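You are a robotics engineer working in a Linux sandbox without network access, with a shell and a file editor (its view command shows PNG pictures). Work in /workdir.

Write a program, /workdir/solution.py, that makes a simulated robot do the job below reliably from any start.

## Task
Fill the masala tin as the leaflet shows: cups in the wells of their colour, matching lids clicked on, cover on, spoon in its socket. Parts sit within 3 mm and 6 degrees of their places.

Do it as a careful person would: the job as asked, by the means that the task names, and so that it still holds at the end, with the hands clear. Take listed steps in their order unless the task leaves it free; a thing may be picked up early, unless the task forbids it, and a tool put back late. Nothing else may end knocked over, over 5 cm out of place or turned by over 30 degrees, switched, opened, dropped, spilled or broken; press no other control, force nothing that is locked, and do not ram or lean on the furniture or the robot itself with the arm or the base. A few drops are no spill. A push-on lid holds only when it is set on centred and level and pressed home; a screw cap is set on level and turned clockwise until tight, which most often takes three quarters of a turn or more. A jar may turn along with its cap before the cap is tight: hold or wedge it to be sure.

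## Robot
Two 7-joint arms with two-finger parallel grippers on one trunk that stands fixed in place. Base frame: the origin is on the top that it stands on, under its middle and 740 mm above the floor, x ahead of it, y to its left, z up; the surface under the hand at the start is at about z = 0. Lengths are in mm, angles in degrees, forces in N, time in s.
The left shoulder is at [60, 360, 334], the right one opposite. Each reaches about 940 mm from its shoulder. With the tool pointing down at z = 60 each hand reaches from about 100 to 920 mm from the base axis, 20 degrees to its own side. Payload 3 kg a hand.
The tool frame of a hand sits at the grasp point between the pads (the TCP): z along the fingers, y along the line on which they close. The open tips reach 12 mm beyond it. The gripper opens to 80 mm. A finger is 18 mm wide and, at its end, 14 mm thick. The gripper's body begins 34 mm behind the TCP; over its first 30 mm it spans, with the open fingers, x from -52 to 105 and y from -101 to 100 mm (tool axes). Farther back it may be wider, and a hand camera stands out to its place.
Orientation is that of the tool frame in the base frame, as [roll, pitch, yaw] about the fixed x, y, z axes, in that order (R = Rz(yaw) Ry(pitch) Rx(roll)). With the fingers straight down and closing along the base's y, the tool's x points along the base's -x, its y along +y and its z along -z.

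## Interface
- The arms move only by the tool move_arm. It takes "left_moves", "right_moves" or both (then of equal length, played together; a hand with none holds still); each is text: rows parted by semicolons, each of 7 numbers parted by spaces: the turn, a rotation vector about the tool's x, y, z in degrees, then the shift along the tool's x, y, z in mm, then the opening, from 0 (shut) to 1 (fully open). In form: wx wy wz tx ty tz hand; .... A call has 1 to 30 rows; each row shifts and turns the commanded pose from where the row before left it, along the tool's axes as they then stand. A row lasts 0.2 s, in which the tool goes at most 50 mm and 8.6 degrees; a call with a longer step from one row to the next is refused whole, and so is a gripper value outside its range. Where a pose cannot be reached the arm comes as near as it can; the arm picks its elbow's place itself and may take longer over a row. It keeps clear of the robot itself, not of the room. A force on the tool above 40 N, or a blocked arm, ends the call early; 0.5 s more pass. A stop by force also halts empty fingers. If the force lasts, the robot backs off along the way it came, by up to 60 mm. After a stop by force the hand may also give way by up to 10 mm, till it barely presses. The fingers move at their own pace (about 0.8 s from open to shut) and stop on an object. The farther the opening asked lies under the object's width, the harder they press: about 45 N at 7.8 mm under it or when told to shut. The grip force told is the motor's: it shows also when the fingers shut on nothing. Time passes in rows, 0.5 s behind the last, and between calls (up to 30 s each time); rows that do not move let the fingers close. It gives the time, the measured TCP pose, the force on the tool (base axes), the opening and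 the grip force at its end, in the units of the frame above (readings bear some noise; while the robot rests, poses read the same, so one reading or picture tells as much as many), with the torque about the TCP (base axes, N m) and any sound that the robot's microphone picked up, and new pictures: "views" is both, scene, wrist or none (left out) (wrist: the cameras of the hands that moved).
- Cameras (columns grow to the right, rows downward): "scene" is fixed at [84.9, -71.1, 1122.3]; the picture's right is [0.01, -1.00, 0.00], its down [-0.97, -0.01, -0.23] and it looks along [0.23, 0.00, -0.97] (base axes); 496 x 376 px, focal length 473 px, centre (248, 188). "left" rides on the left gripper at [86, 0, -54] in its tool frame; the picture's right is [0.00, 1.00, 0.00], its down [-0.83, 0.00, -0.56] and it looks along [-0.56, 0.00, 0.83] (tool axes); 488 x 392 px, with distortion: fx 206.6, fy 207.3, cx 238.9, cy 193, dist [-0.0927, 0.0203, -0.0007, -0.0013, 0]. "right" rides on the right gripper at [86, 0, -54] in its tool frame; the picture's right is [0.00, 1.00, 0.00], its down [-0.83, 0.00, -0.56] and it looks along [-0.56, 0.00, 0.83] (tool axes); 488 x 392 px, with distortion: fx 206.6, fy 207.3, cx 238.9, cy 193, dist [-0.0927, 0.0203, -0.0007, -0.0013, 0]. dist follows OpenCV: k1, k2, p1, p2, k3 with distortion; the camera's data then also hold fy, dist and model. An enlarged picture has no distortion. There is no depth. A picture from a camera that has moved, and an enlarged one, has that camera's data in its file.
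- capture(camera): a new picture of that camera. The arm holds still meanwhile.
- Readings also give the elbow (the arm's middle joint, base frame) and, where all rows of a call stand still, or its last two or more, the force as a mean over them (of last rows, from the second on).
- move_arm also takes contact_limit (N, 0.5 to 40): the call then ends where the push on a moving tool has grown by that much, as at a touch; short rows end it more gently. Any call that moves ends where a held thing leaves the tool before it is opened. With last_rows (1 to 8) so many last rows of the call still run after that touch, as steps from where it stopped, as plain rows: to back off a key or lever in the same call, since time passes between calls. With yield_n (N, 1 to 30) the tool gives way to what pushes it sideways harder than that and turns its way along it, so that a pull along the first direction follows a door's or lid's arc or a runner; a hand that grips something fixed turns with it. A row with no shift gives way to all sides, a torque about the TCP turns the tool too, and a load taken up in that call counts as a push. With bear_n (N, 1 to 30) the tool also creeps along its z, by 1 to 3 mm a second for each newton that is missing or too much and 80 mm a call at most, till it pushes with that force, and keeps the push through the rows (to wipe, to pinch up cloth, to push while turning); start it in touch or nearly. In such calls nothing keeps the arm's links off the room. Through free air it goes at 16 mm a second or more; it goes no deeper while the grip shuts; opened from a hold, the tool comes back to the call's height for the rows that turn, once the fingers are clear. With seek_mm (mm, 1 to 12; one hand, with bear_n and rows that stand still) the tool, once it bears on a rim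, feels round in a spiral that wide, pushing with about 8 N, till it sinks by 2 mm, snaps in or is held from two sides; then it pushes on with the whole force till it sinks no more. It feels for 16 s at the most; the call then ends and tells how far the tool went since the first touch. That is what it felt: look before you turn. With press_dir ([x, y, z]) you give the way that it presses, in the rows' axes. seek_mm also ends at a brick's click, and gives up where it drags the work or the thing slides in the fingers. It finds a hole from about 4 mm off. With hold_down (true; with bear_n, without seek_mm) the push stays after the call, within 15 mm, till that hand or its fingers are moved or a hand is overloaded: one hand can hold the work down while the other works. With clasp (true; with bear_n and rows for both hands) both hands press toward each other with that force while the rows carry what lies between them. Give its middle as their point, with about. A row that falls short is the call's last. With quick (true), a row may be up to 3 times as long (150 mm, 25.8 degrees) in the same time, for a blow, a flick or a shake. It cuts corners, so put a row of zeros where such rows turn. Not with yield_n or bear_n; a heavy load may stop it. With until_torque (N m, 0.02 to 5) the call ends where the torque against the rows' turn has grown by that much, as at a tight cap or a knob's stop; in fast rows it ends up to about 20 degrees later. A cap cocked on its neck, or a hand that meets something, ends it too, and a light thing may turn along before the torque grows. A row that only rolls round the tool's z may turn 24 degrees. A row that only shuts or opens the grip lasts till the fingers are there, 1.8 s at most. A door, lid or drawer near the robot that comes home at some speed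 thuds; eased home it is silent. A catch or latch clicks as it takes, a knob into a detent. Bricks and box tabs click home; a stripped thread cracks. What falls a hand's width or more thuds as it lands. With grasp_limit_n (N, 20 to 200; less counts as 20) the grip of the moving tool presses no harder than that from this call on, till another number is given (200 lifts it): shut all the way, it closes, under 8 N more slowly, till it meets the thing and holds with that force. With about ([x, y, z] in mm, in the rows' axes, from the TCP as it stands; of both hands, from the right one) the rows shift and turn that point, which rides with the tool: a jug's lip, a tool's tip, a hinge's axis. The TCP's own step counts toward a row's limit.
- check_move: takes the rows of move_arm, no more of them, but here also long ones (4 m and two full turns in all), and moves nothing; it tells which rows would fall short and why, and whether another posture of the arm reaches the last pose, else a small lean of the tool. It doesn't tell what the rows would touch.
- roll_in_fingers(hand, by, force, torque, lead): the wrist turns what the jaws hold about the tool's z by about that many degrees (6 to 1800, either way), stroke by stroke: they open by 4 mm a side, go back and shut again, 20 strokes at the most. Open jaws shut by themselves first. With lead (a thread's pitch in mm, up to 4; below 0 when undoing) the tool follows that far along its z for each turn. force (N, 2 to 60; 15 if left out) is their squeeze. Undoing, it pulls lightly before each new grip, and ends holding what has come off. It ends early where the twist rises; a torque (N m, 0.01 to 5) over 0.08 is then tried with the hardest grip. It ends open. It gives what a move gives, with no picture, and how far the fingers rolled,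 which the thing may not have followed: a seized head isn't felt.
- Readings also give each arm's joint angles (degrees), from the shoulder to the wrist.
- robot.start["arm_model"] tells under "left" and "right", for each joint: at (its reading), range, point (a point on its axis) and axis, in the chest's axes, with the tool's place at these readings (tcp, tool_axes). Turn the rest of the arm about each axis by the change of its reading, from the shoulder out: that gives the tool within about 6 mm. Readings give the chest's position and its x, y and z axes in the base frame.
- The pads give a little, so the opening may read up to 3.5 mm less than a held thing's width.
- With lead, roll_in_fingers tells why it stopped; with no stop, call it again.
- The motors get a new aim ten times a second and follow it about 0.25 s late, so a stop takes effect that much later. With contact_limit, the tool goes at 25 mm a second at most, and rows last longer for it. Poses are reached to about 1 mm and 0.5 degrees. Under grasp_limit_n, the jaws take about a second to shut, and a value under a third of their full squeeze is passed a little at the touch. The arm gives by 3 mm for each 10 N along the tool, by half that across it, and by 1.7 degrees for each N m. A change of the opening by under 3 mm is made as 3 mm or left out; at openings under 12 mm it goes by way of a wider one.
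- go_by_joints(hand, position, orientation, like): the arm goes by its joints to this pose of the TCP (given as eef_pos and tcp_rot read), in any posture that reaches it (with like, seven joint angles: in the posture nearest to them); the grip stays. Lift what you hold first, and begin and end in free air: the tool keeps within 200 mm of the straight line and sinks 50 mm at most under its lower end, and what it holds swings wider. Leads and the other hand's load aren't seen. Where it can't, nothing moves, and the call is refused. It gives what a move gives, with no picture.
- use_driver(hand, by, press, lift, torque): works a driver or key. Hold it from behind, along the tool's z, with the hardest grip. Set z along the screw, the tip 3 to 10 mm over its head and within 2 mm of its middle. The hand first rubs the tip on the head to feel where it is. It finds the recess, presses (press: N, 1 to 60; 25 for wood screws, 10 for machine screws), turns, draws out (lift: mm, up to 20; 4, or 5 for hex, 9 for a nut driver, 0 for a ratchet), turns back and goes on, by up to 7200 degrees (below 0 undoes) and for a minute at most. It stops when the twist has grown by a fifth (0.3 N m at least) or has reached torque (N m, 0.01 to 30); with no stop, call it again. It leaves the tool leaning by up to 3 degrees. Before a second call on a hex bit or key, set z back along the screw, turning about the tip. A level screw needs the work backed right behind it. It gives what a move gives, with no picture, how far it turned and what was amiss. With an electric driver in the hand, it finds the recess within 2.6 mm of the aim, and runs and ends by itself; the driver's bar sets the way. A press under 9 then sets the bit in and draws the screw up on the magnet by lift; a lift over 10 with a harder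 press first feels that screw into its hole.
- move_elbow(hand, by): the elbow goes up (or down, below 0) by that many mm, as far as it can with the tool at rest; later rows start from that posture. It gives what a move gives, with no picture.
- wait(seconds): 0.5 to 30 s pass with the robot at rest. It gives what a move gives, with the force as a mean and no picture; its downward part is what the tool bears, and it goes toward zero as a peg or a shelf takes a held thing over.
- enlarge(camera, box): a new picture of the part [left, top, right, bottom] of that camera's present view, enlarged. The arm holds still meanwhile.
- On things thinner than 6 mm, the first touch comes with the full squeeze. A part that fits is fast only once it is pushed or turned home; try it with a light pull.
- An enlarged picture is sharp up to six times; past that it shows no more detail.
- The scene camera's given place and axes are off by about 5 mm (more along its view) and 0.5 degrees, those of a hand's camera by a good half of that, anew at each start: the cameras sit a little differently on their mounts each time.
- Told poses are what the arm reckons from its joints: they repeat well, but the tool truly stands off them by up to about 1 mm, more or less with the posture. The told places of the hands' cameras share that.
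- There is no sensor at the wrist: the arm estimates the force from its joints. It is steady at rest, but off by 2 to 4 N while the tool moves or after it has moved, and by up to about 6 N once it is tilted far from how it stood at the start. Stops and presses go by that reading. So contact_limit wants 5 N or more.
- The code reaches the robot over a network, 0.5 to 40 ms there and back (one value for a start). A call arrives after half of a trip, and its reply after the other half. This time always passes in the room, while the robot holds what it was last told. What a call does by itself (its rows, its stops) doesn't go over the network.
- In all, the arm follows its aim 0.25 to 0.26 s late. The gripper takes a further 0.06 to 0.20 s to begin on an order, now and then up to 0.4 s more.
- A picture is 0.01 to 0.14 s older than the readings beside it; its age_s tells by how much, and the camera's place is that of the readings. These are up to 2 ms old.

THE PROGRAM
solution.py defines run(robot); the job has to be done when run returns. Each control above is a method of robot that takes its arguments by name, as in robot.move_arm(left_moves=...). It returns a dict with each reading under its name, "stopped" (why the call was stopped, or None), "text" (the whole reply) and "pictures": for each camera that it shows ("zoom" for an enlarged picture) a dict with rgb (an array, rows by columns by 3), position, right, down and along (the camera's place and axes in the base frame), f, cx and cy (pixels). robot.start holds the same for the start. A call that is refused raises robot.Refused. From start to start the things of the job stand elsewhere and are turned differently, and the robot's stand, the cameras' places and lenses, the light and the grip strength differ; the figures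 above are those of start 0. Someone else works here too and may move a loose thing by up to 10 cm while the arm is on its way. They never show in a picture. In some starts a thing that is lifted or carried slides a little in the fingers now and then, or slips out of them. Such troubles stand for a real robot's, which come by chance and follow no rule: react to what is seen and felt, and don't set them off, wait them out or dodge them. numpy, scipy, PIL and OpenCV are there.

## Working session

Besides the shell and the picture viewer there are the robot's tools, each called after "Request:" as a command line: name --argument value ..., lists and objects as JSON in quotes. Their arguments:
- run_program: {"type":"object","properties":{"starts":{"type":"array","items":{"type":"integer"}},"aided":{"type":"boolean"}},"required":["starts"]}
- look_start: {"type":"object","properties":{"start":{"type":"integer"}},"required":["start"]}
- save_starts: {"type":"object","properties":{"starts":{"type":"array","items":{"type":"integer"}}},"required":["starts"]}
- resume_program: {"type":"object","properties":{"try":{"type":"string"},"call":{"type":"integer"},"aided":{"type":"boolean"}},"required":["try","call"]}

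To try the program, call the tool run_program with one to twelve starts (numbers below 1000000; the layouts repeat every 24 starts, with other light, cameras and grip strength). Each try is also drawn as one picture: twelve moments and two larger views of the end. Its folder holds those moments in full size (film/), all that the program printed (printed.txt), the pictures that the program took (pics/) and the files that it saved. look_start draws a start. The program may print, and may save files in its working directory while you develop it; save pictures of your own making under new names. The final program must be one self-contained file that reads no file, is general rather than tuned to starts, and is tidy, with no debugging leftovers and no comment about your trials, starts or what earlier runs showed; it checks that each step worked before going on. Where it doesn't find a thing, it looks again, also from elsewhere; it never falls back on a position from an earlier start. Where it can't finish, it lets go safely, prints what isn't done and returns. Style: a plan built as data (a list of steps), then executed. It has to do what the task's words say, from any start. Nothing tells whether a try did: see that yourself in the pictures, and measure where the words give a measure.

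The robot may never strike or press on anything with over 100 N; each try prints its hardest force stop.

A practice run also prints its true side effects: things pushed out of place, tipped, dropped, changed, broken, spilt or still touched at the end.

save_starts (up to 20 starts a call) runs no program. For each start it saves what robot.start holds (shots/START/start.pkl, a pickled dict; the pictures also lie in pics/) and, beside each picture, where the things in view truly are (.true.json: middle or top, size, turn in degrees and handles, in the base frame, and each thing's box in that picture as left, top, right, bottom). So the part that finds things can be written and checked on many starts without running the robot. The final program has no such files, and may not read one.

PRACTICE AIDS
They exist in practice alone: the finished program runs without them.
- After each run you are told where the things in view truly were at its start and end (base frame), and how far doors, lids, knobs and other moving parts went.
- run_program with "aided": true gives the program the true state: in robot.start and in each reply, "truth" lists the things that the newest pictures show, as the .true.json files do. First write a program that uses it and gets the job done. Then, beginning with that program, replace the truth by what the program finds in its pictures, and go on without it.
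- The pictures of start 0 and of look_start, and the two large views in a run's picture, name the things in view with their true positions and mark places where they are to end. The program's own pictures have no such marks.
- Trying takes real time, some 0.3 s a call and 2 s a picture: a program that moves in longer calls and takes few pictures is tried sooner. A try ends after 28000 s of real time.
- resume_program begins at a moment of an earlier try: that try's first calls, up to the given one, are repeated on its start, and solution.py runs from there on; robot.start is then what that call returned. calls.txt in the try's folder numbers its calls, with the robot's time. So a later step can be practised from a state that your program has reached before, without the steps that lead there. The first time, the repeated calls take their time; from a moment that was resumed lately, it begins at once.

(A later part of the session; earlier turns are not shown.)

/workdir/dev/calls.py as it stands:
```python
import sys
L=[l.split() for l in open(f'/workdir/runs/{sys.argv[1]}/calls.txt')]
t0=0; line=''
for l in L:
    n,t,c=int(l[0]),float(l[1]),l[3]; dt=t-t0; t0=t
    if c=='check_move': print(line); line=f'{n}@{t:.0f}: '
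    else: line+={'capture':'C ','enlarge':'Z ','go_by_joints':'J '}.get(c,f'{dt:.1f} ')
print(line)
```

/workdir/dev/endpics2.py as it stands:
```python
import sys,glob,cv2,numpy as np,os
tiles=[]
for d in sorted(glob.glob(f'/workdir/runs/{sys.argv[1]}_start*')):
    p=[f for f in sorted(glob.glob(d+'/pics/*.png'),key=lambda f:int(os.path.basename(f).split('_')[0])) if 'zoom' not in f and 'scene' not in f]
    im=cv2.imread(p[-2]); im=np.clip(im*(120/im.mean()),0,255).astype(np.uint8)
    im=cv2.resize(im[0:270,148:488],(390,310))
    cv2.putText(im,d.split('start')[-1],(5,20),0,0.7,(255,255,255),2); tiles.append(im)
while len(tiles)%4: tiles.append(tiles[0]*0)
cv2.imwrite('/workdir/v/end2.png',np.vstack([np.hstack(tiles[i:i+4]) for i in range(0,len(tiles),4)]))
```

Request:
run_program --starts '[216,217,218,219,220,221,222,223,224,225,226,227]'

```text
start 216: the program ran to its end; ended at 685 s after 514 calls; force stops 0; side effects: none; picture: runs/046_start216/film.png
truly, at the start (base frame, mm): masala tin base middle [347.0, -115.0, 18.0], turned -89.0 degrees; masala cup middle [124.0, -11.0, 21.0], turned -156.0 degrees; turmeric cup middle [408.0, 79.0, 21.0], turned -172.0 degrees; chilli cup middle [540.0, 103.0, 21.0], turned 28.0 degrees; fennel cup middle [258.0, 175.0, 21.0], turned 157.0 degrees; mustard cup middle [437.0, 284.0, 21.0], turned 46.0 degrees; cumin cup middle [298.0, 72.0, 21.0], turned 27.0 degrees; coriander cup middle [538.0, 218.0, 21.0], turned 107.0 degrees; masala tin cover middle [427.0, -440.0, 43.0], turned 14.0 degrees; spice spoon middle [512.0, -132.0, 6.0], turned -171.0 degrees; masala lid middle [174.0, -455.0, 12.0], turned -9.0 degrees; turmeric lid middle [193.0, 72.0, 12.0], turned 36.0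 degrees; chilli lid middle [388.0, 195.0, 12.0], turned -50.0 degrees; fennel lid middle [102.0, -239.0, 12.0], turned -69.0 degrees; mustard lid middle [41.0, 118.0, 12.0], turned 159.0 degrees; cumin lid middle [125.0, -144.0, 12.0], turned -35.0 degrees
truly, at the end (base frame, mm): masala tin base middle [347.0, -115.0, 18.0], turned -89.0 degrees; masala cup middle [347.0, -102.0, 25.0], turned -156.0 degrees; turmeric cup middle [415.0, -100.0, 25.0], turned 114.0 degrees; chilli cup middle [382.0, -160.0, 25.0], turned 58.0 degrees; fennel cup middle [314.0, -162.0, 25.0], turned 129.0 degrees; mustard cup middle [278.0, -102.0, 25.0], turned 106.0 degrees; cumin cup middle [311.0, -42.0, 25.0], turned 74.0 degrees; coriander cup middle [378.0, -41.0, 25.0], turned 62.0 degrees; masala tin cover middle [347.0, -100.0, 59.0], turned 15.0 degrees; spice spoon middle [349.0, -232.0, 57.0], turned -90.0 degrees; masala lid middle [347.0, -102.0, 52.0], turned -23.0 degrees; turmeric lid middle [415.0, -100.0, 52.0], turned 35.0 degrees; chilli lid middle [382.0, -160.0, 52.0], turned -48.0 degrees; fennel lid middle [314.0, -162.0, 52.0], turned -68.0 degrees; mustard lid middle [278.0, -102.0, 52.0], turned 145.0 degrees; cumin lid middle [311.0, -42.0, 52.0], turned -35.0 degrees
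The masala tin is filled and closed.

start 217: the program ran to its end; ended at 1106 s after 734 calls; force stops 1, the hardest at 63 N; side effects: none; picture: runs/046_start217/film.png
truly, at the start (base frame, mm): masala tin base middle [304.0, 63.0, 18.0], turned -90.0 degrees; masala cup middle [48.0, 190.0, 21.0], turned 140.0 degrees; turmeric cup middle [241.0, 424.0, 21.0], turned 65.0 degrees; chilli cup middle [233.0, 539.0, 21.0], turned -100.0 degrees; fennel cup middle [263.0, 249.0, 21.0], turned -133.0 degrees; mustard cup middle [509.0, 172.0, 21.0], turned 92.0 degrees; cumin cup middle [500.0, 257.0, 21.0], turned -143.0 degrees; coriander cup middle [409.0, 357.0, 21.0], turned -103.0 degrees; masala tin cover middle [404.0, -199.0, 43.0], turned -92.0 degrees; spice spoon middle [491.0, 57.0, 6.0], turned -161.0 degrees; masala lid middle [99.0, -145.0, 12.0], turned -23.0 degrees; turmeric lid middle [314.0, 334.0, 12.0], turned -114.0 degrees; chilli lid middle [104.0, 37.0, 12.0], turned -43.0 degrees; fennel lid middle [21.0, -194.0, 12.0], turned -4.0 degrees; mustard lid middle [342.0, 529.0, 12.0], turned -58.0 degrees; cumin lid middle [237.0, -292.0, 12.0], turned 38.0 degrees
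truly, at the end (base frame, mm): masala tin base middle [263.0, -1.0, 18.0], turned -89.0 degrees; masala cup middle [264.0, 12.0, 25.0], turned -163.0 degrees; turmeric cup middle [331.0, 15.0, 25.0], turned -39.0 degrees; chilli cup middle [298.0, -46.0, 25.0], turned -113.0 degrees; fennel cup middle [228.0, -46.0, 25.0], turned -14.0 degrees; mustard cup middle [194.0, 13.0, 25.0], turned 20.0 degrees; cumin cup middle [226.0, 73.0, 25.0], turned -142.0 degrees; coriander cup middle [296.0, 74.0, 25.0], turned -163.0 degrees; masala tin cover middle [263.0, 14.0, 59.0], turned -92.0 degrees; spice spoon middle [264.0, -118.0, 57.0], turned -90.0 degrees; masala lid middle [264.0, 12.0, 52.0], turned -22.0 degrees; turmeric lid middle [331.0, 15.0, 52.0], turned -113.0 degrees; chilli lid middle [298.0, -46.0, 52.0], turned -71.0 degrees; fennel lid middle [228.0, -46.0, 52.0], turned -35.0 degrees; mustard lid middle [194.0, 13.0, 52.0], turned -43.0 degrees; cumin lid middle [226.0, 73.0, 52.0], turned 38.0 degrees
masala cup into its well: not where it was: tin
The masala tin is filled and closed.

start 218: the program ran to its end; ended at 740 s after 530 calls; force stops 0; side effects: none; picture: runs/046_start218/film.png
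truly, at the start (base frame, mm): masala tin base middle [306.0, -226.0, 18.0], turned -83.0 degrees; masala cup middle [405.0, 168.0, 21.0], turned -110.0 degrees; turmeric cup middle [365.0, 5.0, 21.0], turned 81.0 degrees; chilli cup middle [364.0, 253.0, 21.0], turned -16.0 degrees; fennel cup middle [510.0, -64.0, 21.0], turned -177.0 degrees; mustard cup middle [125.0, 12.0, 21.0], turned 179.0 degrees; cumin cup middle [454.0, 27.0, 21.0], turned -38.0 degrees; coriander cup middle [540.0, 87.0, 21.0], turned -60.0 degrees; masala tin cover middle [427.0, -556.0, 43.0], turned 177.0 degrees; spice spoon middle [512.0, -195.0, 6.0], turned -153.0 degrees; masala lid middle [493.0, -330.0, 12.0], turned 115.0 degrees; turmeric lid middle [189.0, 168.0, 12.0], turned -117.0 degrees; chilli lid middle [225.0, -29.0, 12.0], turned 51.0 degrees; mustard lid middle [224.0, 282.0, 12.0], turned -139.0 degrees; cumin lid middle [232.0, -555.0, 12.0], turned 8.0 degrees; coriander lid middle [211.0, 78.0, 12.0], turned -124.0 degrees
truly, at the end (base frame, mm): masala tin base middle [306.0, -226.0, 18.0], turned -83.0 degrees; masala cup middle [305.0, -213.0, 25.0], turned -105.0 degrees; turmeric cup middle [373.0, -203.0, 25.0], turned 26.0 degrees; chilli cup middle [346.0, -266.0, 25.0], turned -10.0 degrees; fennel cup middle [278.0, -275.0, 25.0], turned 174.0 degrees; mustard cup middle [237.0, -219.0, 25.0], turned 141.0 degrees; cumin cup middle [264.0, -157.0, 25.0], turned 12.0 degrees; coriander cup middle [332.0, -149.0, 25.0], turned -83.0 degrees; masala tin cover middle [305.0, -212.0, 59.0], turned -131.0 degrees; spice spoon middle [320.0, -343.0, 57.0], turned -84.0 degrees; masala lid middle [305.0, -213.0, 52.0], turned 122.0 degrees; turmeric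 lid middle [373.0, -203.0, 52.0], turned -111.0 degrees; chilli lid middle [346.0, -266.0, 52.0], turned 58.0 degrees; fennel lid middle [278.0, -275.0, 52.0], turned -50.0 degrees; mustard lid middle [237.0, -219.0, 52.0], turned -117.0 degrees; cumin lid middle [264.0, -157.0, 52.0], turned -177.0 degrees
The masala tin is filled and closed.

start 219: the program ran to its end; ended at 779 s after 573 calls; force stops 0; side effects: none; picture: runs/046_start219/film.png
truly, at the start (base frame, mm): masala tin base middle [350.0, 96.0, 18.0], turned -90.0 degrees; masala cup middle [622.0, 402.0, 21.0], turned -160.0 degrees; turmeric cup middle [436.0, 506.0, 21.0], turned -39.0 degrees; chilli cup middle [293.0, 424.0, 21.0], turned -97.0 degrees; fennel cup middle [298.0, 350.0, 21.0], turned -95.0 degrees; mustard cup middle [198.0, 453.0, 21.0], turned 89.0 degrees; cumin cup middle [509.0, 301.0, 21.0], turned 45.0 degrees; coriander cup middle [539.0, 407.0, 21.0], turned -65.0 degrees; masala tin cover middle [475.0, -179.0, 43.0], turned 5.0 degrees; spice spoon middle [510.0, 118.0, 6.0], turned -156.0 degrees; masala lid middle [119.0, 106.0, 12.0], turned 167.0 degrees; turmeric lid middle [398.0, 334.0, 12.0], turned -29.0 degrees; chilli lid middle [168.0, 255.0, 12.0], turned -132.0 degrees; fennel lid middle [197.0, -236.0, 12.0], turned 151.0 degrees; mustard lid middle [350.0, 496.0, 12.0], turned 83.0 degrees; cumin lid middle [221.0, -134.0, 12.0], turned 65.0 degrees
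truly, at the end (base frame, mm): masala tin base middle [349.0, 99.0, 18.0], turned -90.0 degrees; masala cup middle [349.0, 114.0, 25.0], turned -160.0 degrees; turmeric cup middle [417.0, 113.0, 25.0], turned 7.0 degrees; chilli cup middle [383.0, 53.0, 25.0], turned -129.0 degrees; fennel cup middle [313.0, 53.0, 25.0], turned -92.0 degrees; mustard cup middle [280.0, 114.0, 25.0], turned 145.0 degrees; cumin cup middle [314.0, 174.0, 25.0], turned 48.0 degrees; coriander cup middle [384.0, 173.0, 25.0], turned -128.0 degrees; masala tin cover middle [351.0, 113.0, 59.0], turned -17.0 degrees; spice spoon middle [348.0, -18.0, 57.0], turned -89.0 degrees; masala lid middle [349.0, 114.0, 52.0], turned 167.0 degrees; turmeric lid middle [417.0, 113.0, 52.0], turned -27.0 degrees; chilli lid middle [383.0, 53.0, 52.0], turned -104.0 degrees; fennel lid middle [313.0, 53.0, 52.0], turned 154.0 degrees; mustard lid middle [280.0, 114.0, 52.0], turned 88.0 degrees; cumin lid middle [314.0, 174.0, 52.0], turned 69.0 degrees
The masala tin is filled and closed.

start 220: the program ran to its end; ended at 772 s after 547 calls; force stops 0; side effects: none; picture: runs/046_start220/film.png
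truly, at the start (base frame, mm): masala tin base middle [350.0, -204.0, 18.0], turned -90.0 degrees; masala cup middle [437.0, 122.0, 21.0], turned 1.0 degrees; turmeric cup middle [498.0, 42.0, 21.0], turned 102.0 degrees; chilli cup middle [605.0, 217.0, 21.0], turned -16.0 degrees; fennel cup middle [127.0, -2.0, 21.0], turned 116.0 degrees; mustard cup middle [259.0, 7.0, 21.0], turned -3.0 degrees; cumin cup middle [400.0, 25.0, 21.0], turned 146.0 degrees; coriander cup middle [225.0, 149.0, 21.0], turned 11.0 degrees; masala tin cover middle [443.0, -527.0, 43.0], turned 89.0 degrees; spice spoon middle [517.0, -196.0, 6.0], turned -166.0 degrees; masala lid middle [202.0, -443.0, 12.0], turned -77.0 degrees; turmeric lid middle [485.0, 227.0, 12.0], turned 40.0 degrees; chilli lid middle [328.0, 263.0, 12.0], turned 86.0 degrees; fennel lid middle [202.0, -595.0, 12.0], turned -35.0 degrees; mustard lid middle [525.0, -63.0, 12.0], turned -160.0 degrees; cumin lid middle [127.0, -228.0, 12.0], turned -38.0 degrees
truly, at the end (base frame, mm): masala tin base middle [350.0, -205.0, 18.0], turned -90.0 degrees; masala cup middle [349.0, -190.0, 25.0], turned 1.0 degrees; turmeric cup middle [419.0, -190.0, 25.0], turned 11.0 degrees; chilli cup middle [384.0, -251.0, 25.0], turned 0.0 degrees; fennel cup middle [316.0, -249.0, 25.0], turned 131.0 degrees; mustard cup middle [282.0, -190.0, 25.0], turned -77.0 degrees; cumin cup middle [316.0, -129.0, 25.0], turned -169.0 degrees; coriander cup middle [385.0, -131.0, 25.0], turned -35.0 degrees; masala tin cover middle [350.0, -190.0, 59.0], turned 89.0 degrees; spice spoon middle [350.0, -322.0, 57.0], turned -90.0 degrees; masala lid middle [349.0, -190.0, 52.0], turned -89.0 degrees; turmeric lid middle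 [419.0, -190.0, 52.0], turned 39.0 degrees; chilli lid middle [384.0, -251.0, 52.0], turned 85.0 degrees; fennel lid middle [316.0, -249.0, 52.0], turned -64.0 degrees; mustard lid middle [282.0, -190.0, 52.0], turned -160.0 degrees; cumin lid middle [316.0, -129.0, 52.0], turned -22.0 degrees
chilli cup into its well: the chilli cup isn't where it was
The masala tin is filled and closed.

start 221: the program ran to its end; ended at 850 s after 620 calls; force stops 0; side effects: none; picture: runs/046_start221/film.png
truly, at the start (base frame, mm): masala tin base middle [344.0, 97.0, 18.0], turned -90.0 degrees; masala cup middle [554.0, 447.0, 21.0], turned -94.0 degrees; turmeric cup middle [118.0, 121.0, 21.0], turned 73.0 degrees; chilli cup middle [287.0, 281.0, 21.0], turned -175.0 degrees; fennel cup middle [458.0, 480.0, 21.0], turned 112.0 degrees; mustard cup middle [463.0, 560.0, 21.0], turned 17.0 degrees; cumin cup middle [509.0, 344.0, 21.0], turned 95.0 degrees; coriander cup middle [176.0, 425.0, 21.0], turned -49.0 degrees; masala tin cover middle [429.0, -240.0, 43.0], turned -161.0 degrees; spice spoon middle [506.0, 68.0, 6.0], turned -172.0 degrees; masala lid middle [115.0, -187.0, 12.0], turned 59.0 degrees; turmeric lid middle [315.0, 434.0, 12.0], turned 158.0 degrees; chilli lid middle [72.0, 206.0, 12.0], turned -140.0 degrees; fennel lid middle [195.0, -352.0, 12.0], turned -139.0 degrees; mustard lid middle [290.0, 541.0, 12.0], turned -163.0 degrees; cumin lid middle [92.0, 11.0, 12.0], turned -23.0 degrees
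truly, at the end (base frame, mm): masala tin base middle [344.0, 101.0, 18.0], turned -92.0 degrees; masala cup middle [344.0, 116.0, 25.0], turned -91.0 degrees; turmeric cup middle [412.0, 113.0, 25.0], turned 131.0 degrees; chilli cup middle [378.0, 55.0, 25.0], turned -174.0 degrees; fennel cup middle [309.0, 57.0, 25.0], turned 35.0 degrees; mustard cup middle [276.0, 118.0, 25.0], turned 58.0 degrees; cumin cup middle [312.0, 177.0, 25.0], turned 99.0 degrees; coriander cup middle [380.0, 175.0, 25.0], turned -64.0 degrees; masala tin cover middle [344.0, 114.0, 59.0], turned 177.0 degrees; spice spoon middle [341.0, -16.0, 57.0], turned -89.0 degrees; masala lid middle [344.0, 116.0, 52.0], turned 77.0 degrees; turmeric lid middle [412.0, 113.0, 52.0], turned 172.0 degrees; chilli lid middle [378.0, 55.0, 52.0], turned -93.0 degrees; fennel lid middle [309.0, 57.0, 52.0], turned -126.0 degrees; mustard lid middle [276.0, 118.0, 52.0], turned -151.0 degrees; cumin lid middle [312.0, 177.0, 52.0], turned -9.0 degrees
The masala tin is filled and closed.

start 222: the program ran to its end; ended at 755 s after 536 calls; force stops 0; side effects: none; picture: runs/046_start222/film.png
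truly, at the start (base frame, mm): masala tin base middle [363.0, -78.0, 18.0], turned -87.0 degrees; masala cup middle [160.0, 102.0, 21.0], turned 137.0 degrees; turmeric cup middle [413.0, 309.0, 21.0], turned 88.0 degrees; chilli cup middle [481.0, 156.0, 21.0], turned 11.0 degrees; fennel cup middle [173.0, -63.0, 21.0], turned 33.0 degrees; mustard cup middle [600.0, 175.0, 21.0], turned -115.0 degrees; cumin cup middle [396.0, 125.0, 21.0], turned -8.0 degrees; coriander cup middle [374.0, 234.0, 21.0], turned -85.0 degrees; masala tin cover middle [443.0, -353.0, 43.0], turned -96.0 degrees; spice spoon middle [540.0, -138.0, 6.0], turned 180.0 degrees; masala lid middle [200.0, -284.0, 12.0], turned -37.0 degrees; chilli lid middle [168.0, 244.0, 12.0], turned -89.0 degrees; fennel lid middle [205.0, -407.0, 12.0], turned -51.0 degrees; mustard lid middle [541.0, 52.0, 12.0], turned 91.0 degrees; cumin lid middle [148.0, -151.0, 12.0], turned 91.0 degrees; coriander lid middle [247.0, 175.0, 12.0], turned 38.0 degrees
truly, at the end (base frame, mm): masala tin base middle [364.0, -78.0, 18.0], turned -87.0 degrees; masala cup middle [364.0, -63.0, 25.0], turned 150.0 degrees; turmeric cup middle [431.0, -61.0, 25.0], turned 166.0 degrees; chilli cup middle [400.0, -121.0, 25.0], turned 14.0 degrees; fennel cup middle [331.0, -125.0, 25.0], turned 36.0 degrees; mustard cup middle [294.0, -66.0, 25.0], turned -53.0 degrees; cumin cup middle [326.0, -5.0, 25.0], turned 25.0 degrees; coriander cup middle [394.0, -3.0, 25.0], turned -111.0 degrees; masala tin cover middle [364.0, -62.0, 59.0], turned -93.0 degrees; spice spoon middle [370.0, -195.0, 57.0], turned -88.0 degrees; masala lid middle [364.0, -63.0, 52.0], turned -47.0 degrees; turmeric lid middle [431.0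, -61.0, 52.0], turned 12.0 degrees; chilli lid middle [400.0, -121.0, 52.0], turned -102.0 degrees; fennel lid middle [331.0, -125.0, 52.0], turned -64.0 degrees; mustard lid middle [294.0, -66.0, 52.0], turned 94.0 degrees; cumin lid middle [326.0, -5.0, 52.0], turned 94.0 degrees
The masala tin is filled and closed.

start 223: the program ran to its end; ended at 679 s after 513 calls; force stops 1, the hardest at 40 N; side effects: none; picture: runs/046_start223/film.png
truly, at the start (base frame, mm): masala tin base middle [250.0, -93.0, 18.0], turned -176.0 degrees; masala cup middle [377.0, 81.0, 21.0], turned -110.0 degrees; turmeric cup middle [516.0, 132.0, 21.0], turned -78.0 degrees; chilli cup middle [123.0, 210.0, 21.0], turned 134.0 degrees; fennel cup middle [228.0, 314.0, 21.0], turned -160.0 degrees; mustard cup middle [455.0, 271.0, 21.0], turned -145.0 degrees; cumin cup middle [547.0, 31.0, 21.0], turned -18.0 degrees; coriander cup middle [364.0, 360.0, 21.0], turned -97.0 degrees; masala tin cover middle [442.0, -370.0, 43.0], turned -167.0 degrees; spice spoon middle [530.0, -85.0, 6.0], turned -159.0 degrees; masala lid middle [257.0, -289.0, 12.0], turned -106.0 degrees; turmeric lid middle [420.0, 172.0, 12.0], turned 46.0 degrees; chilli lid middle [189.0, 115.0, 12.0], turned -60.0 degrees; fennel lid middle [205.0, -501.0, 12.0], turned 61.0 degrees; mustard lid middle [436.0, -44.0, 12.0], turned -112.0 degrees; cumin lid middle [450.0, -166.0, 12.0], turned 30.0 degrees
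truly, at the end (base frame, mm): masala tin base middle [250.0, -93.0, 18.0], turned -176.0 degrees; masala cup middle [263.0, -92.0, 25.0], turned -106.0 degrees; turmeric cup middle [268.0, -161.0, 25.0], turned -74.0 degrees; chilli cup middle [206.0, -130.0, 25.0], turned 93.0 degrees; fennel cup middle [202.0, -62.0, 25.0], turned -140.0 degrees; mustard cup middle [259.0, -22.0, 25.0], turned -170.0 degrees; cumin cup middle [321.0, -53.0, 25.0], turned -14.0 degrees; coriander cup middle [325.0, -122.0, 25.0], turned -48.0 degrees; masala tin cover middle [264.0, -92.0, 59.0], turned -163.0 degrees; spice spoon middle [132.0, -100.0, 57.0], turned -177.0 degrees; masala lid middle [263.0, -92.0, 52.0], turned -102.0 degrees; turmeric lid middle [268.0, -161.0, 52.0], turned 50.0 degrees; chilli lid middle [206.0, -130.0, 52.0], turned -41.0 degrees; fennel lid middle [202.0, -62.0, 52.0], turned 35.0 degrees; mustard lid middle [259.0, -22.0, 52.0], turned -109.0 degrees; cumin lid middle [321.0, -53.0, 52.0], turned 33.0 degrees
The masala tin is filled and closed.

start 224: the program ran to its end; ended at 720 s after 504 calls; force stops 0; side effects: none; picture: runs/046_start224/film.png
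truly, at the start (base frame, mm): masala tin base middle [350.0, -204.0, 18.0], turned -90.0 degrees; masala cup middle [364.0, 117.0, 21.0], turned 0.0 degrees; turmeric cup middle [105.0, 115.0, 21.0], turned -7.0 degrees; chilli cup middle [542.0, 140.0, 21.0], turned 61.0 degrees; fennel cup middle [565.0, -74.0, 21.0], turned 135.0 degrees; mustard cup middle [403.0, 285.0, 21.0], turned 32.0 degrees; cumin cup middle [267.0, -5.0, 21.0], turned 130.0 degrees; coriander cup middle [445.0, 162.0, 21.0], turned -176.0 degrees; masala tin cover middle [462.0, -564.0, 43.0], turned 69.0 degrees; spice spoon middle [549.0, -248.0, 6.0], turned 175.0 degrees; masala lid middle [123.0, -187.0, 12.0], turned -120.0 degrees; turmeric lid middle [198.0, 197.0, 12.0], turned 106.0 degrees; chilli lid middle [117.0, -89.0, 12.0], turned 19.0 degrees; fennel lid middle [257.0, -410.0, 12.0], turned 9.0 degrees; mustard lid middle [409.0, -9.0, 12.0], turned -157.0 degrees; cumin lid middle [235.0, -552.0, 12.0], turned 104.0 degrees
truly, at the end (base frame, mm): masala tin base middle [350.0, -204.0, 18.0], turned -90.0 degrees; masala cup middle [351.0, -189.0, 25.0], turned 12.0 degrees; turmeric cup middle [419.0, -189.0, 25.0], turned 7.0 degrees; chilli cup middle [385.0, -248.0, 25.0], turned 89.0 degrees; fennel cup middle [317.0, -248.0, 25.0], turned 145.0 degrees; mustard cup middle [282.0, -190.0, 25.0], turned 91.0 degrees; cumin cup middle [316.0, -129.0, 25.0], turned 160.0 degrees; coriander cup middle [385.0, -130.0, 25.0], turned 154.0 degrees; masala tin cover middle [351.0, -189.0, 59.0], turned 69.0 degrees; spice spoon middle [351.0, -320.0, 57.0], turned -90.0 degrees; masala lid middle [351.0, -189.0, 52.0], turned -104.0 degrees; turmeric lid middle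 [419.0, -189.0, 52.0], turned 106.0 degrees; chilli lid middle [385.0, -248.0, 52.0], turned 20.0 degrees; fennel lid middle [317.0, -248.0, 52.0], turned 26.0 degrees; mustard lid middle [282.0, -190.0, 52.0], turned -157.0 degrees; cumin lid middle [316.0, -129.0, 52.0], turned -137.0 degrees
The masala tin is filled and closed.

start 225: the program ran to its end; ended at 770 s after 547 calls; force stops 0; side effects: none; picture: runs/046_start225/film.png
truly, at the start (base frame, mm): masala tin base middle [355.0, -235.0, 18.0], turned -90.0 degrees; masala cup middle [518.0, 1.0, 21.0], turned -86.0 degrees; turmeric cup middle [165.0, -161.0, 21.0], turned -84.0 degrees; chilli cup middle [439.0, 146.0, 21.0], turned 135.0 degrees; fennel cup middle [409.0, -28.0, 21.0], turned -62.0 degrees; mustard cup middle [105.0, 216.0, 21.0], turned -101.0 degrees; cumin cup middle [603.0, 149.0, 21.0], turned 177.0 degrees; coriander cup middle [299.0, 246.0, 21.0], turned -87.0 degrees; masala tin cover middle [478.0, -559.0, 43.0], turned 169.0 degrees; spice spoon middle [510.0, -247.0, 6.0], turned -163.0 degrees; masala lid middle [242.0, -529.0, 12.0], turned 97.0 degrees; turmeric lid middle [482.0, 235.0, 12.0], turned -117.0 degrees; chilli lid middle [260.0, 119.0, 12.0], turned 136.0 degrees; fennel lid middle [229.0, -421.0, 12.0], turned -73.0 degrees; mustard lid middle [286.0, -16.0, 12.0], turned -31.0 degrees; cumin lid middle [87.0, -171.0, 12.0], turned -113.0 degrees
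truly, at the end (base frame, mm): masala tin base middle [355.0, -235.0, 18.0], turned -90.0 degrees; masala cup middle [356.0, -220.0, 25.0], turned -86.0 degrees; turmeric cup middle [424.0, -219.0, 25.0], turned -129.0 degrees; chilli cup middle [390.0, -280.0, 25.0], turned 165.0 degrees; fennel cup middle [321.0, -280.0, 25.0], turned -77.0 degrees; mustard cup middle [287.0, -222.0, 25.0], turned -9.0 degrees; cumin cup middle [320.0, -161.0, 25.0], turned -167.0 degrees; coriander cup middle [389.0, -160.0, 25.0], turned -146.0 degrees; masala tin cover middle [356.0, -220.0, 59.0], turned 169.0 degrees; spice spoon middle [357.0, -353.0, 57.0], turned -91.0 degrees; masala lid middle [356.0, -220.0, 52.0], turned -173.0 degrees; turmeric lid middle [424.0, -219.0, 52.0], turned -118.0 degrees; chilli lid middle [390.0, -280.0, 52.0], turned 137.0 degrees; fennel lid middle [321.0, -280.0, 52.0], turned -58.0 degrees; mustard lid middle [287.0, -222.0, 52.0], turned -30.0 degrees; cumin lid middle [320.0, -161.0, 52.0], turned -144.0 degrees
masala cup into its well: the masala cup isn't where it was
The masala tin is filled and closed.

start 226: the program ran to its end; ended at 867 s after 580 calls; force stops 0; side effects: none; picture: runs/046_start226/film.png
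truly, at the start (base frame, mm): masala tin base middle [367.0, -202.0, 18.0], turned -91.0 degrees; masala cup middle [459.0, 0.0, 21.0], turned 149.0 degrees; turmeric cup middle [174.0, -149.0, 21.0], turned -90.0 degrees; chilli cup middle [301.0, -12.0, 21.0], turned 154.0 degrees; fennel cup middle [135.0, 81.0, 21.0], turned 10.0 degrees; mustard cup middle [450.0, 109.0, 21.0], turned -158.0 degrees; cumin cup middle [338.0, 78.0, 21.0], turned -62.0 degrees; coriander cup middle [249.0, 130.0, 21.0], turned 19.0 degrees; masala tin cover middle [465.0, -556.0, 43.0], turned -94.0 degrees; spice spoon middle [526.0, -131.0, 6.0], turned -145.0 degrees; turmeric lid middle [437.0, 230.0, 12.0], turned -114.0 degrees; chilli lid middle [122.0, -248.0, 12.0], turned 173.0 degrees; mustard lid middle [225.0, 218.0, 12.0], turned 159.0 degrees; cumin lid middle [417.0, -387.0, 12.0], turned 4.0 degrees; coriander lid middle [81.0, -112.0, 12.0], turned -103.0 degrees; leaflet middle [698.0, -196.0, 133.0], turned -84.0 degrees
truly, at the end (base frame, mm): masala tin base middle [367.0, -202.0, 18.0], turned -91.0 degrees; masala cup middle [367.0, -187.0, 25.0], turned 167.0 degrees; turmeric cup middle [436.0, -190.0, 25.0], turned -135.0 degrees; chilli cup middle [401.0, -247.0, 25.0], turned -178.0 degrees; fennel cup middle [332.0, -247.0, 25.0], turned 24.0 degrees; mustard cup middle [299.0, -187.0, 25.0], turned -84.0 degrees; cumin cup middle [335.0, -127.0, 25.0], turned -17.0 degrees; coriander cup middle [403.0, -129.0, 25.0], turned -26.0 degrees; masala tin cover middle [368.0, -188.0, 59.0], turned -95.0 degrees; spice spoon middle [365.0, -320.0, 57.0], turned -90.0 degrees; masala lid middle [367.0, -187.0, 52.0], turned 79.0 degrees; turmeric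 lid middle [436.0, -190.0, 52.0], turned -116.0 degrees; chilli lid middle [401.0, -247.0, 52.0], turned -174.0 degrees; fennel lid middle [332.0, -247.0, 52.0], turned -23.0 degrees; mustard lid middle [299.0, -187.0, 52.0], turned 157.0 degrees; cumin lid middle [335.0, -127.0, 52.0], turned 33.0 degrees
masala lid onto its cup: not where it was: cover
The masala tin is filled and closed.

start 227: the program ran to its end; ended at 712 s after 520 calls; force stops 0; side effects: none; picture: runs/046_start227/film.png
truly, at the start (base frame, mm): masala tin base middle [350.0, 95.0, 18.0], turned -90.0 degrees; masala cup middle [278.0, 292.0, 21.0], turned 15.0 degrees; turmeric cup middle [177.0, -3.0, 21.0], turned 161.0 degrees; fennel cup middle [359.0, 365.0, 21.0], turned 57.0 degrees; mustard cup middle [501.0, 361.0, 21.0], turned 157.0 degrees; cumin cup middle [443.0, 449.0, 21.0], turned 60.0 degrees; coriander cup middle [394.0, 270.0, 21.0], turned -168.0 degrees; masala tin cover middle [492.0, -282.0, 43.0], turned 76.0 degrees; spice spoon middle [506.0, 133.0, 6.0], turned -164.0 degrees; masala lid middle [555.0, -1.0, 12.0], turned 134.0 degrees; turmeric lid middle [541.0, 471.0, 12.0], turned -113.0 degrees; chilli lid middle [419.0, 576.0, 12.0], turned -79.0 degrees; fennel lid middle [270.0, -177.0, 12.0], turned -172.0 degrees; mustard lid middle [568.0, 276.0, 12.0], turned -72.0 degrees; cumin lid middle [142.0, -101.0, 12.0], turned 67.0 degrees; coriander lid middle [243.0, 458.0, 12.0], turned 155.0 degrees
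truly, at the end (base frame, mm): masala tin base middle [350.0, 95.0, 18.0], turned -90.0 degrees; masala cup middle [350.0, 111.0, 25.0], turned 28.0 degrees; turmeric cup middle [419.0, 109.0, 25.0], turned -125.0 degrees; chilli cup middle [385.0, 50.0, 25.0], turned -77.0 degrees; fennel cup middle [316.0, 49.0, 25.0], turned 11.0 degrees; mustard cup middle [282.0, 109.0, 25.0], turned -158.0 degrees; cumin cup middle [315.0, 169.0, 25.0], turned -120.0 degrees; coriander cup middle [384.0, 168.0, 25.0], turned 148.0 degrees; masala tin cover middle [351.0, 109.0, 59.0], turned 76.0 degrees; spice spoon middle [350.0, -21.0, 57.0], turned -87.0 degrees; masala lid middle [350.0, 111.0, 52.0], turned 137.0 degrees; turmeric lid middle [419.0, 109.0, 52.0], turned -113.0 degrees; chilli lid middle [385.0, 50.0, 52.0], turned -79.0 degrees; fennel lid middle [316.0, 49.0, 52.0], turned -173.0 degrees; mustard lid middle [282.0, 109.0, 52.0], turned -72.0 degrees; cumin lid middle [315.0, 169.0, 52.0], turned 67.0 degrees
The masala tin is filled and closed.
```

```bash
cd /workdir && python3 dev/endpics2.py 046; python3 dev/calls.py 046_start217 | cut -c1-175; echo; python3 dev/calls.py 046_start223 | cut -c1-120
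```

```text
1.2 2.2 J J C J C J C J J C J C J C J J C J C J C J C J J J C J C J C J C 20.7 J J C Z 
41@91: 0.7 2.9 C 1.7 1.2 0.9 0.9 1.3 3.3 3.9 2.5 1.4 1.5 4.4 J C Z 
59@120: 0.7 2.5 C 1.8 1.6 1.1 3.1 2.3 0.9 1.1 J J J J C J C J C J C J J 0.9 J J C Z 
88@196: 0.7 2.4 C 1.7 1.5 1.1 1.7 2.7 1.7 0.9 1.5 J J J C J C J C J C J C J C J C J C 30.4 J C Z 
122@307: 0.7 2.3 C 1.7 1.6 1.1 1.5 2.8 2.3 1.4 1.4 2.7 J C Z 1.3 J C J C J C J 0.9 J C J C J C J J J C J C J C J C J J J J C J C J C J C J J 1.9 J C Z 
180@407: 0.7 2.4 C 1.7 1.4 1.2 0.9 2.7 2.3 0.9 1.3 2.9 J C Z 
196@429: 0.7 2.3 C 1.8 1.4 0.9 4.9 2.3 2.6 0.9 1.3 1.5 1.0 J J J C Z 
215@456: 0.7 2.4 C 1.8 1.4 1.1 1.7 C Z 1.1 2.5 0.7 2.1 1.4 1.3 C J J 1.3 J J C Z 
239@484: 0.7 2.4 C 1.8 1.4 1.1 4.1 C Z 1.1 2.5 0.7 1.9 1.4 1.5 C J J 0.7 J C Z 
262@516: 0.7 2.5 C 1.8 1.4 1.1 2.5 3.4 2.2 1.1 1.3 1.0 J C Z 
278@538: 0.7 2.4 C 1.8 1.4 1.1 4.0 C Z 1.1 3.3 0.7 2.1 0.9 1.3 C J J 1.3 J J C Z 
302@571: 0.7 2.5 C 1.7 1.4 1.2 2.4 3.5 2.2 0.9 1.3 J J 1.5 J C Z 
320@598: 0.7 2.3 C 1.7 1.6 1.3 2.9 C Z 1.0 2.5 0.8 1.9 1.1 1.3 C 1.4 J C Z 
341@621: 0.7 2.4 C 1.8 1.4 1.1 2.5 C Z 1.1 2.5 0.7 2.0 1.8 1.3 C 1.2 J C Z 
362@643: 0.7 2.4 C 1.7 1.4 1.2 2.1 C Z 1.1 2.5 0.7 2.0 0.9 1.3 C 0.9 J C Z 
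383@664: 0.7 2.4 C 1.7 1.5 1.1 2.9 C Z 1.2 2.5 0.7 2.0 1.3 1.3 C 3.1 J 1.1 1.5 1.4 1.3 C Z 
408@694: 0.7 2.7 C 1.8 1.1 1.3 2.9 3.1 2.3 1.4 1.3 1.3 J J 0.9 J C Z 
427@724: 0.7 2.5 C 1.8 1.1 1.3 1.7 C Z 1.2 1.5 0.7 1.8 2.1 2.1 1.4 1.3 0.9 C J J 1.1 J J C Z 
454@760: 0.7 2.5 C 1.8 1.1 1.3 2.3 3.1 2.0 0.9 1.3 1.2 J C Z 
470@780: 0.7 2.5 C 1.7 1.1 1.3 1.8 C Z 1.1 1.7 0.7 1.7 2.1 2.1 2.2 2.1 1.3 1.4 0.9 C J J 0.9 J J C Z 
499@816: 0.7 2.5 C 1.8 1.8 1.3 2.3 C Z 1.6 1.7 0.7 1.8 2.1 2.1 1.3 0.9 0.9 C J J 0.9 J J C Z 
526@850: 0.7 2.5 C 1.8 1.1 1.3 1.7 C Z 1.1 1.5 0.7 1.8 2.1 2.1 2.1 1.3 0.9 0.9 C J J 0.9 J J C Z 
554@886: 0.6 2.6 C 1.8 1.1 1.3 2.1 3.1 2.4 1.4 1.3 J J 1.0 J C Z 
572@912: 0.7 2.5 C 1.8 1.1 1.3 1.3 C Z 1.6 1.7 0.7 1.7 2.1 2.1 1.4 0.9 1.0 C 1.4 J J 1.6 C Z 
598@941: 0.7 2.5 C 1.8 1.1 1.3 2.8 C Z 1.6 1.7 0.7 1.8 2.1 2.2 1.3 1.3 1.4 C 5.2 J C Z 
622@974: 0.7 2.5 C 1.8 1.1 1.3 1.5 3.1 2.2 1.4 1.3 1.8 J C Z 
638@995: 0.7 2.5 C 1.9 1.1 1.4 3.2 C Z 1.4 1.8 0.7 1.7 0.9 1.0 C J J 1.9 J C Z 
661@1022: 0.7 2.4 C 1.7 1.6 1.3 1.9 C Z 1.5 2.7 0.7 2.3 1.9 0.9 C 1.1 J C Z 
682@1045: 1.4 2.9 C 1.8 1.1 1.3 4.7 C Z 0.9 J C Z 4.0 1.1 1.1 1.9 J J 6.7 0.7 C Z 0.9 2.9 0.9 6.7 0.9 0.9 C 1.2 J C Z J C Z J J 

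1.2 0.9 J J C J C J C J J C J C J C J J J C J C J C J C J J J C J C J C J C J 1.1 J C Z 
42@80: 0.8 2.3 C 1.7 1.4 1.2 2.4 C Z 2.0 2.5 0.7 1.9 1.4 1.3 C J J 0.9 J J C Z 
66@114: 0.7 2.4 C 1.8 1.6 1.1 1.3 2.8 2.2 0.9 1.4 2.5 J J C Z 
83@138: 0.7 2.4 C 1.8 1.8 1.1 2.6 C Z 1.1 2.6 0.7 1.9 0.9 1.3 C 3.6 J C Z 
104@163: 0.7 2.4 C 1.8 1.4 1.1 2.1 2.8 2.3 0.9 1.3 J J 0.7 J C Z 
122@188: 0.7 2.3 C 1.8 1.7 1.1 2.1 C Z 1.2 2.5 0.7 2.1 1.4 1.3 C 1.6 J C Z 
143@211: 1.5 2.3 C 1.8 1.4 1.2 2.5 C Z 1.2 2.5 0.7 2.1 0.9 1.3 C J J 2.0 J J C Z 
167@242: 0.8 2.3 C 1.8 1.4 1.1 3.3 C Z 1.2 2.5 0.7 2.0 0.9 1.3 C J 1.5 J C Z 
189@271: 0.7 2.4 C 1.8 1.4 1.1 1.7 C Z 1.2 2.5 0.7 2.1 0.9 1.3 C 0.9 J C Z 
210@292: 1.4 2.4 C 1.8 1.4 1.1 2.9 C Z 2.2 2.5 0.7 1.9 1.4 1.3 C J J 1.0 J C Z 
233@326: 0.7 3.2 C 1.7 1.2 1.3 3.7 3.1 2.3 0.9 1.3 J J 1.0 J C Z 
251@354: 0.7 2.5 C 1.8 1.1 1.3 2.1 C Z 1.4 1.7 0.7 1.9 2.1 2.1 2.1 1.3 0.9 1.1 C J J 1.0 J J C Z 
279@390: 0.8 2.5 C 1.8 1.1 1.4 1.7 3.1 2.4 0.9 1.6 J J 0.9 J C Z 
297@416: 0.8 2.5 C 1.7 1.1 1.3 2.2 C Z 1.1 1.7 0.7 1.9 2.1 2.1 1.3 0.9 1.2 C 1.2 J C Z 
321@442: 0.7 2.5 C 1.8 1.1 1.3 2.5 C Z 1.1 1.7 0.7 1.9 2.1 2.1 2.1 1.3 1.4 1.2 C 1.2 J J 0.9 C Z 
348@472: 0.7 2.6 C 1.7 1.1 1.5 1.7 C Z 1.5 1.5 0.7 1.9 2.1 2.1 1.3 1.5 0.9 C J J 1.7 J J C Z 
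375@507: 0.7 2.5 C 1.8 1.1 1.3 1.7 C Z 1.5 1.7 0.7 1.8 2.1 2.1 1.3 1.4 0.9 C 1.3 J C Z 
399@533: 0.7 2.6 C 1.7 1.1 1.3 1.5 C Z 1.4 1.7 0.7 1.8 2.2 2.1 1.3 1.4 0.9 C 1.2 J C Z 
423@558: 0.7 2.5 C 1.7 1.1 1.4 1.4 C Z 1.3 1.7 0.8 1.6 2.1 2.1 1.3 1.4 0.9 C 2.3 J C Z 
447@586: 1.5 2.4 C 1.7 1.1 1.3 2.4 C Z 1.6 2.7 0.7 2.5 0.9 0.9 C 1.2 J C Z 
468@610: 0.7 2.9 C 1.8 1.6 0.9 0.9 1.1 5.9 C Z 1.8 J C Z 3.9 1.1 1.1 1.9 3.6 J J 6.7 3.1 C Z 1.2 3.0 0.7 6.1 0.9 0.9 C 0
```

View /workdir/v/end2.png

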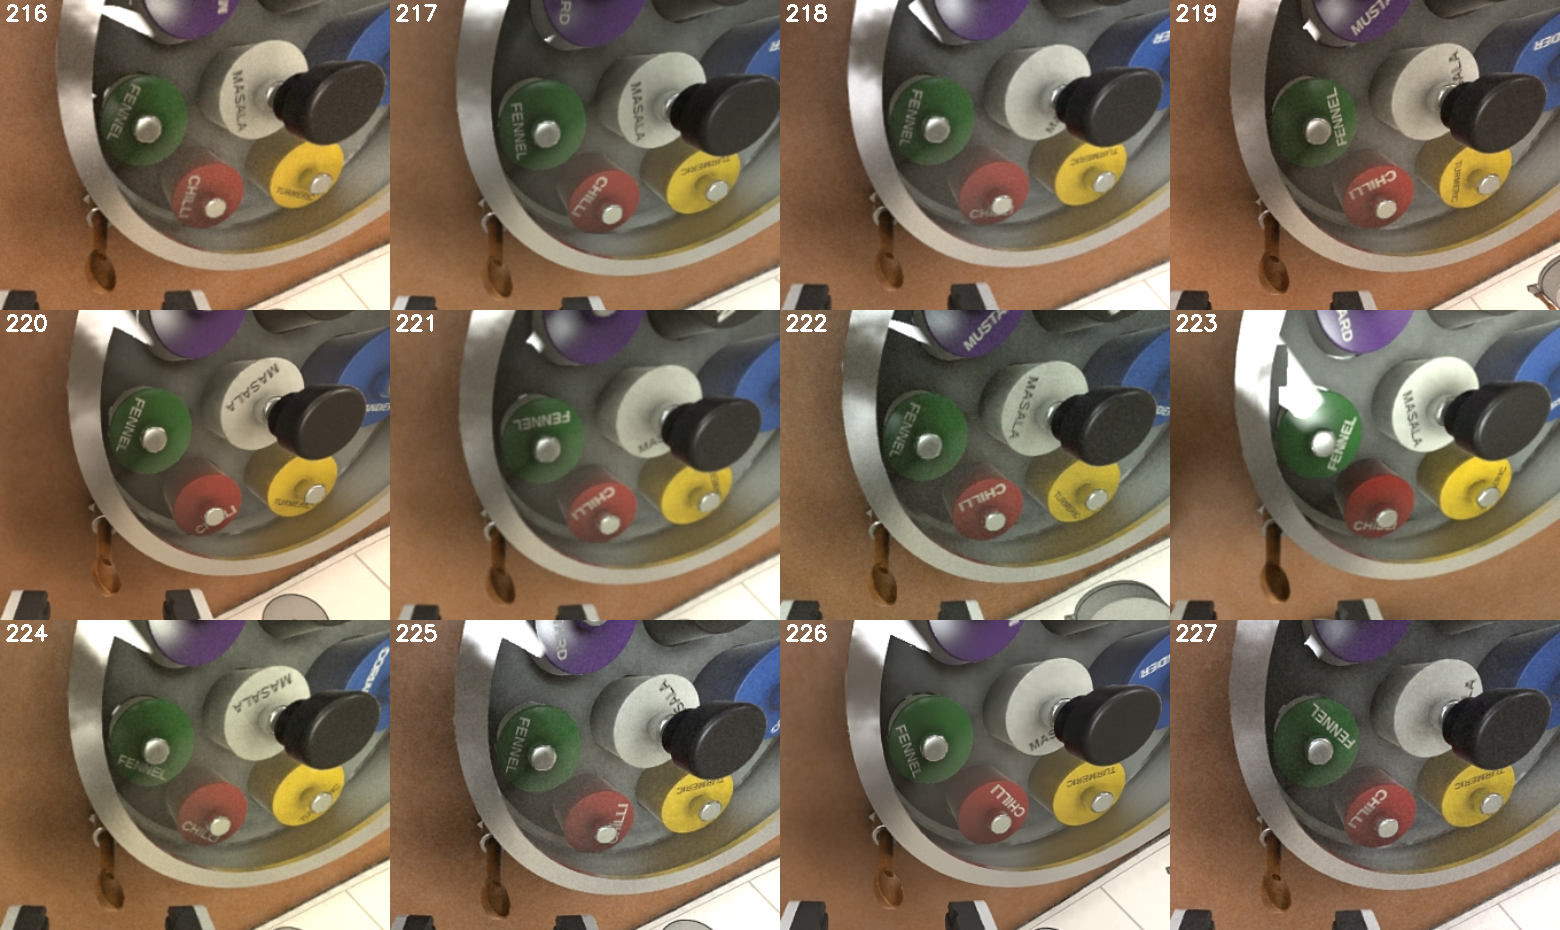

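```bash
cd /workdir && ls runs/046_start217/film; ls runs/046_start217/pics/*.png | xargs -n1 basename | sed 's/.png//' | sort -n | sed -n 15,52p | tr '\n' ' '; cat dev/mpics.py
```

```text
00_0s.png
01_30s.png
02_88s.png
03_117s.png
04_151s.png
05_228s.png
06_379s.png
07_470s.png
08_579s.png
09_714s.png
10_977s.png
11_1106s.png
038_right 041_right 043_right 049_right 050_zoom 055_right 071_right 072_zoom 076_right 091_left 094_left 096_left 098_left 105_right 106_zoom 111_right 124_left 126_left 129_left 131_left 134_left 136_left 138_left 140_left 144_left 145_zoom 149_left 161_left 162_zoom 166_left 168_left 170_left 174_right 176_right 178_right 183_left 185_left 187_left import sys,cv2,numpy as np
d=sys.argv[1]; ims=[]
for n in sys.argv[2:]:
    im=cv2.imread(f'{d}/pics/{n}.png'); im=cv2.resize(im,(400,321)); cv2.putText(im,n,(4,16),0,0.55,(0,255,255),1); ims.append(im)
while len(ims)%4: ims.append(ims[0]*0)
cv2.imwrite('v/m.png',np.vstack([np.hstack(ims[i:i+4]) for i in range(0,len(ims),4)]))
```

View /workdir/runs/046_start217/film.png

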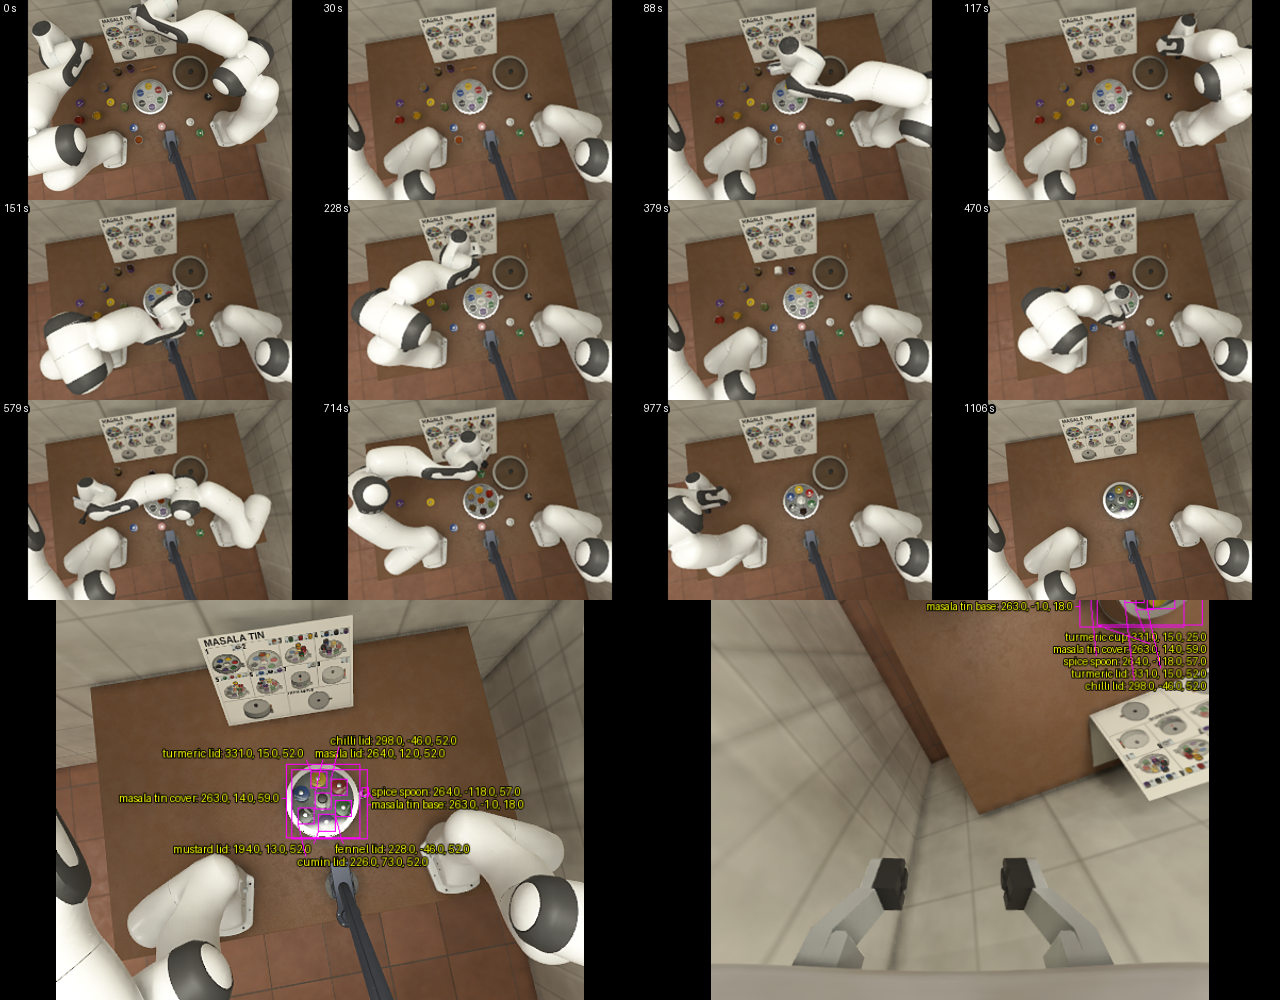

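```bash
cd /workdir && python3 dev/mpics.py runs/046_start217 071_right 076_right 091_left 096_left 105_right 111_right 124_left 129_left 144_left 149_left 161_left 166_left
```

```text
(no output)
```

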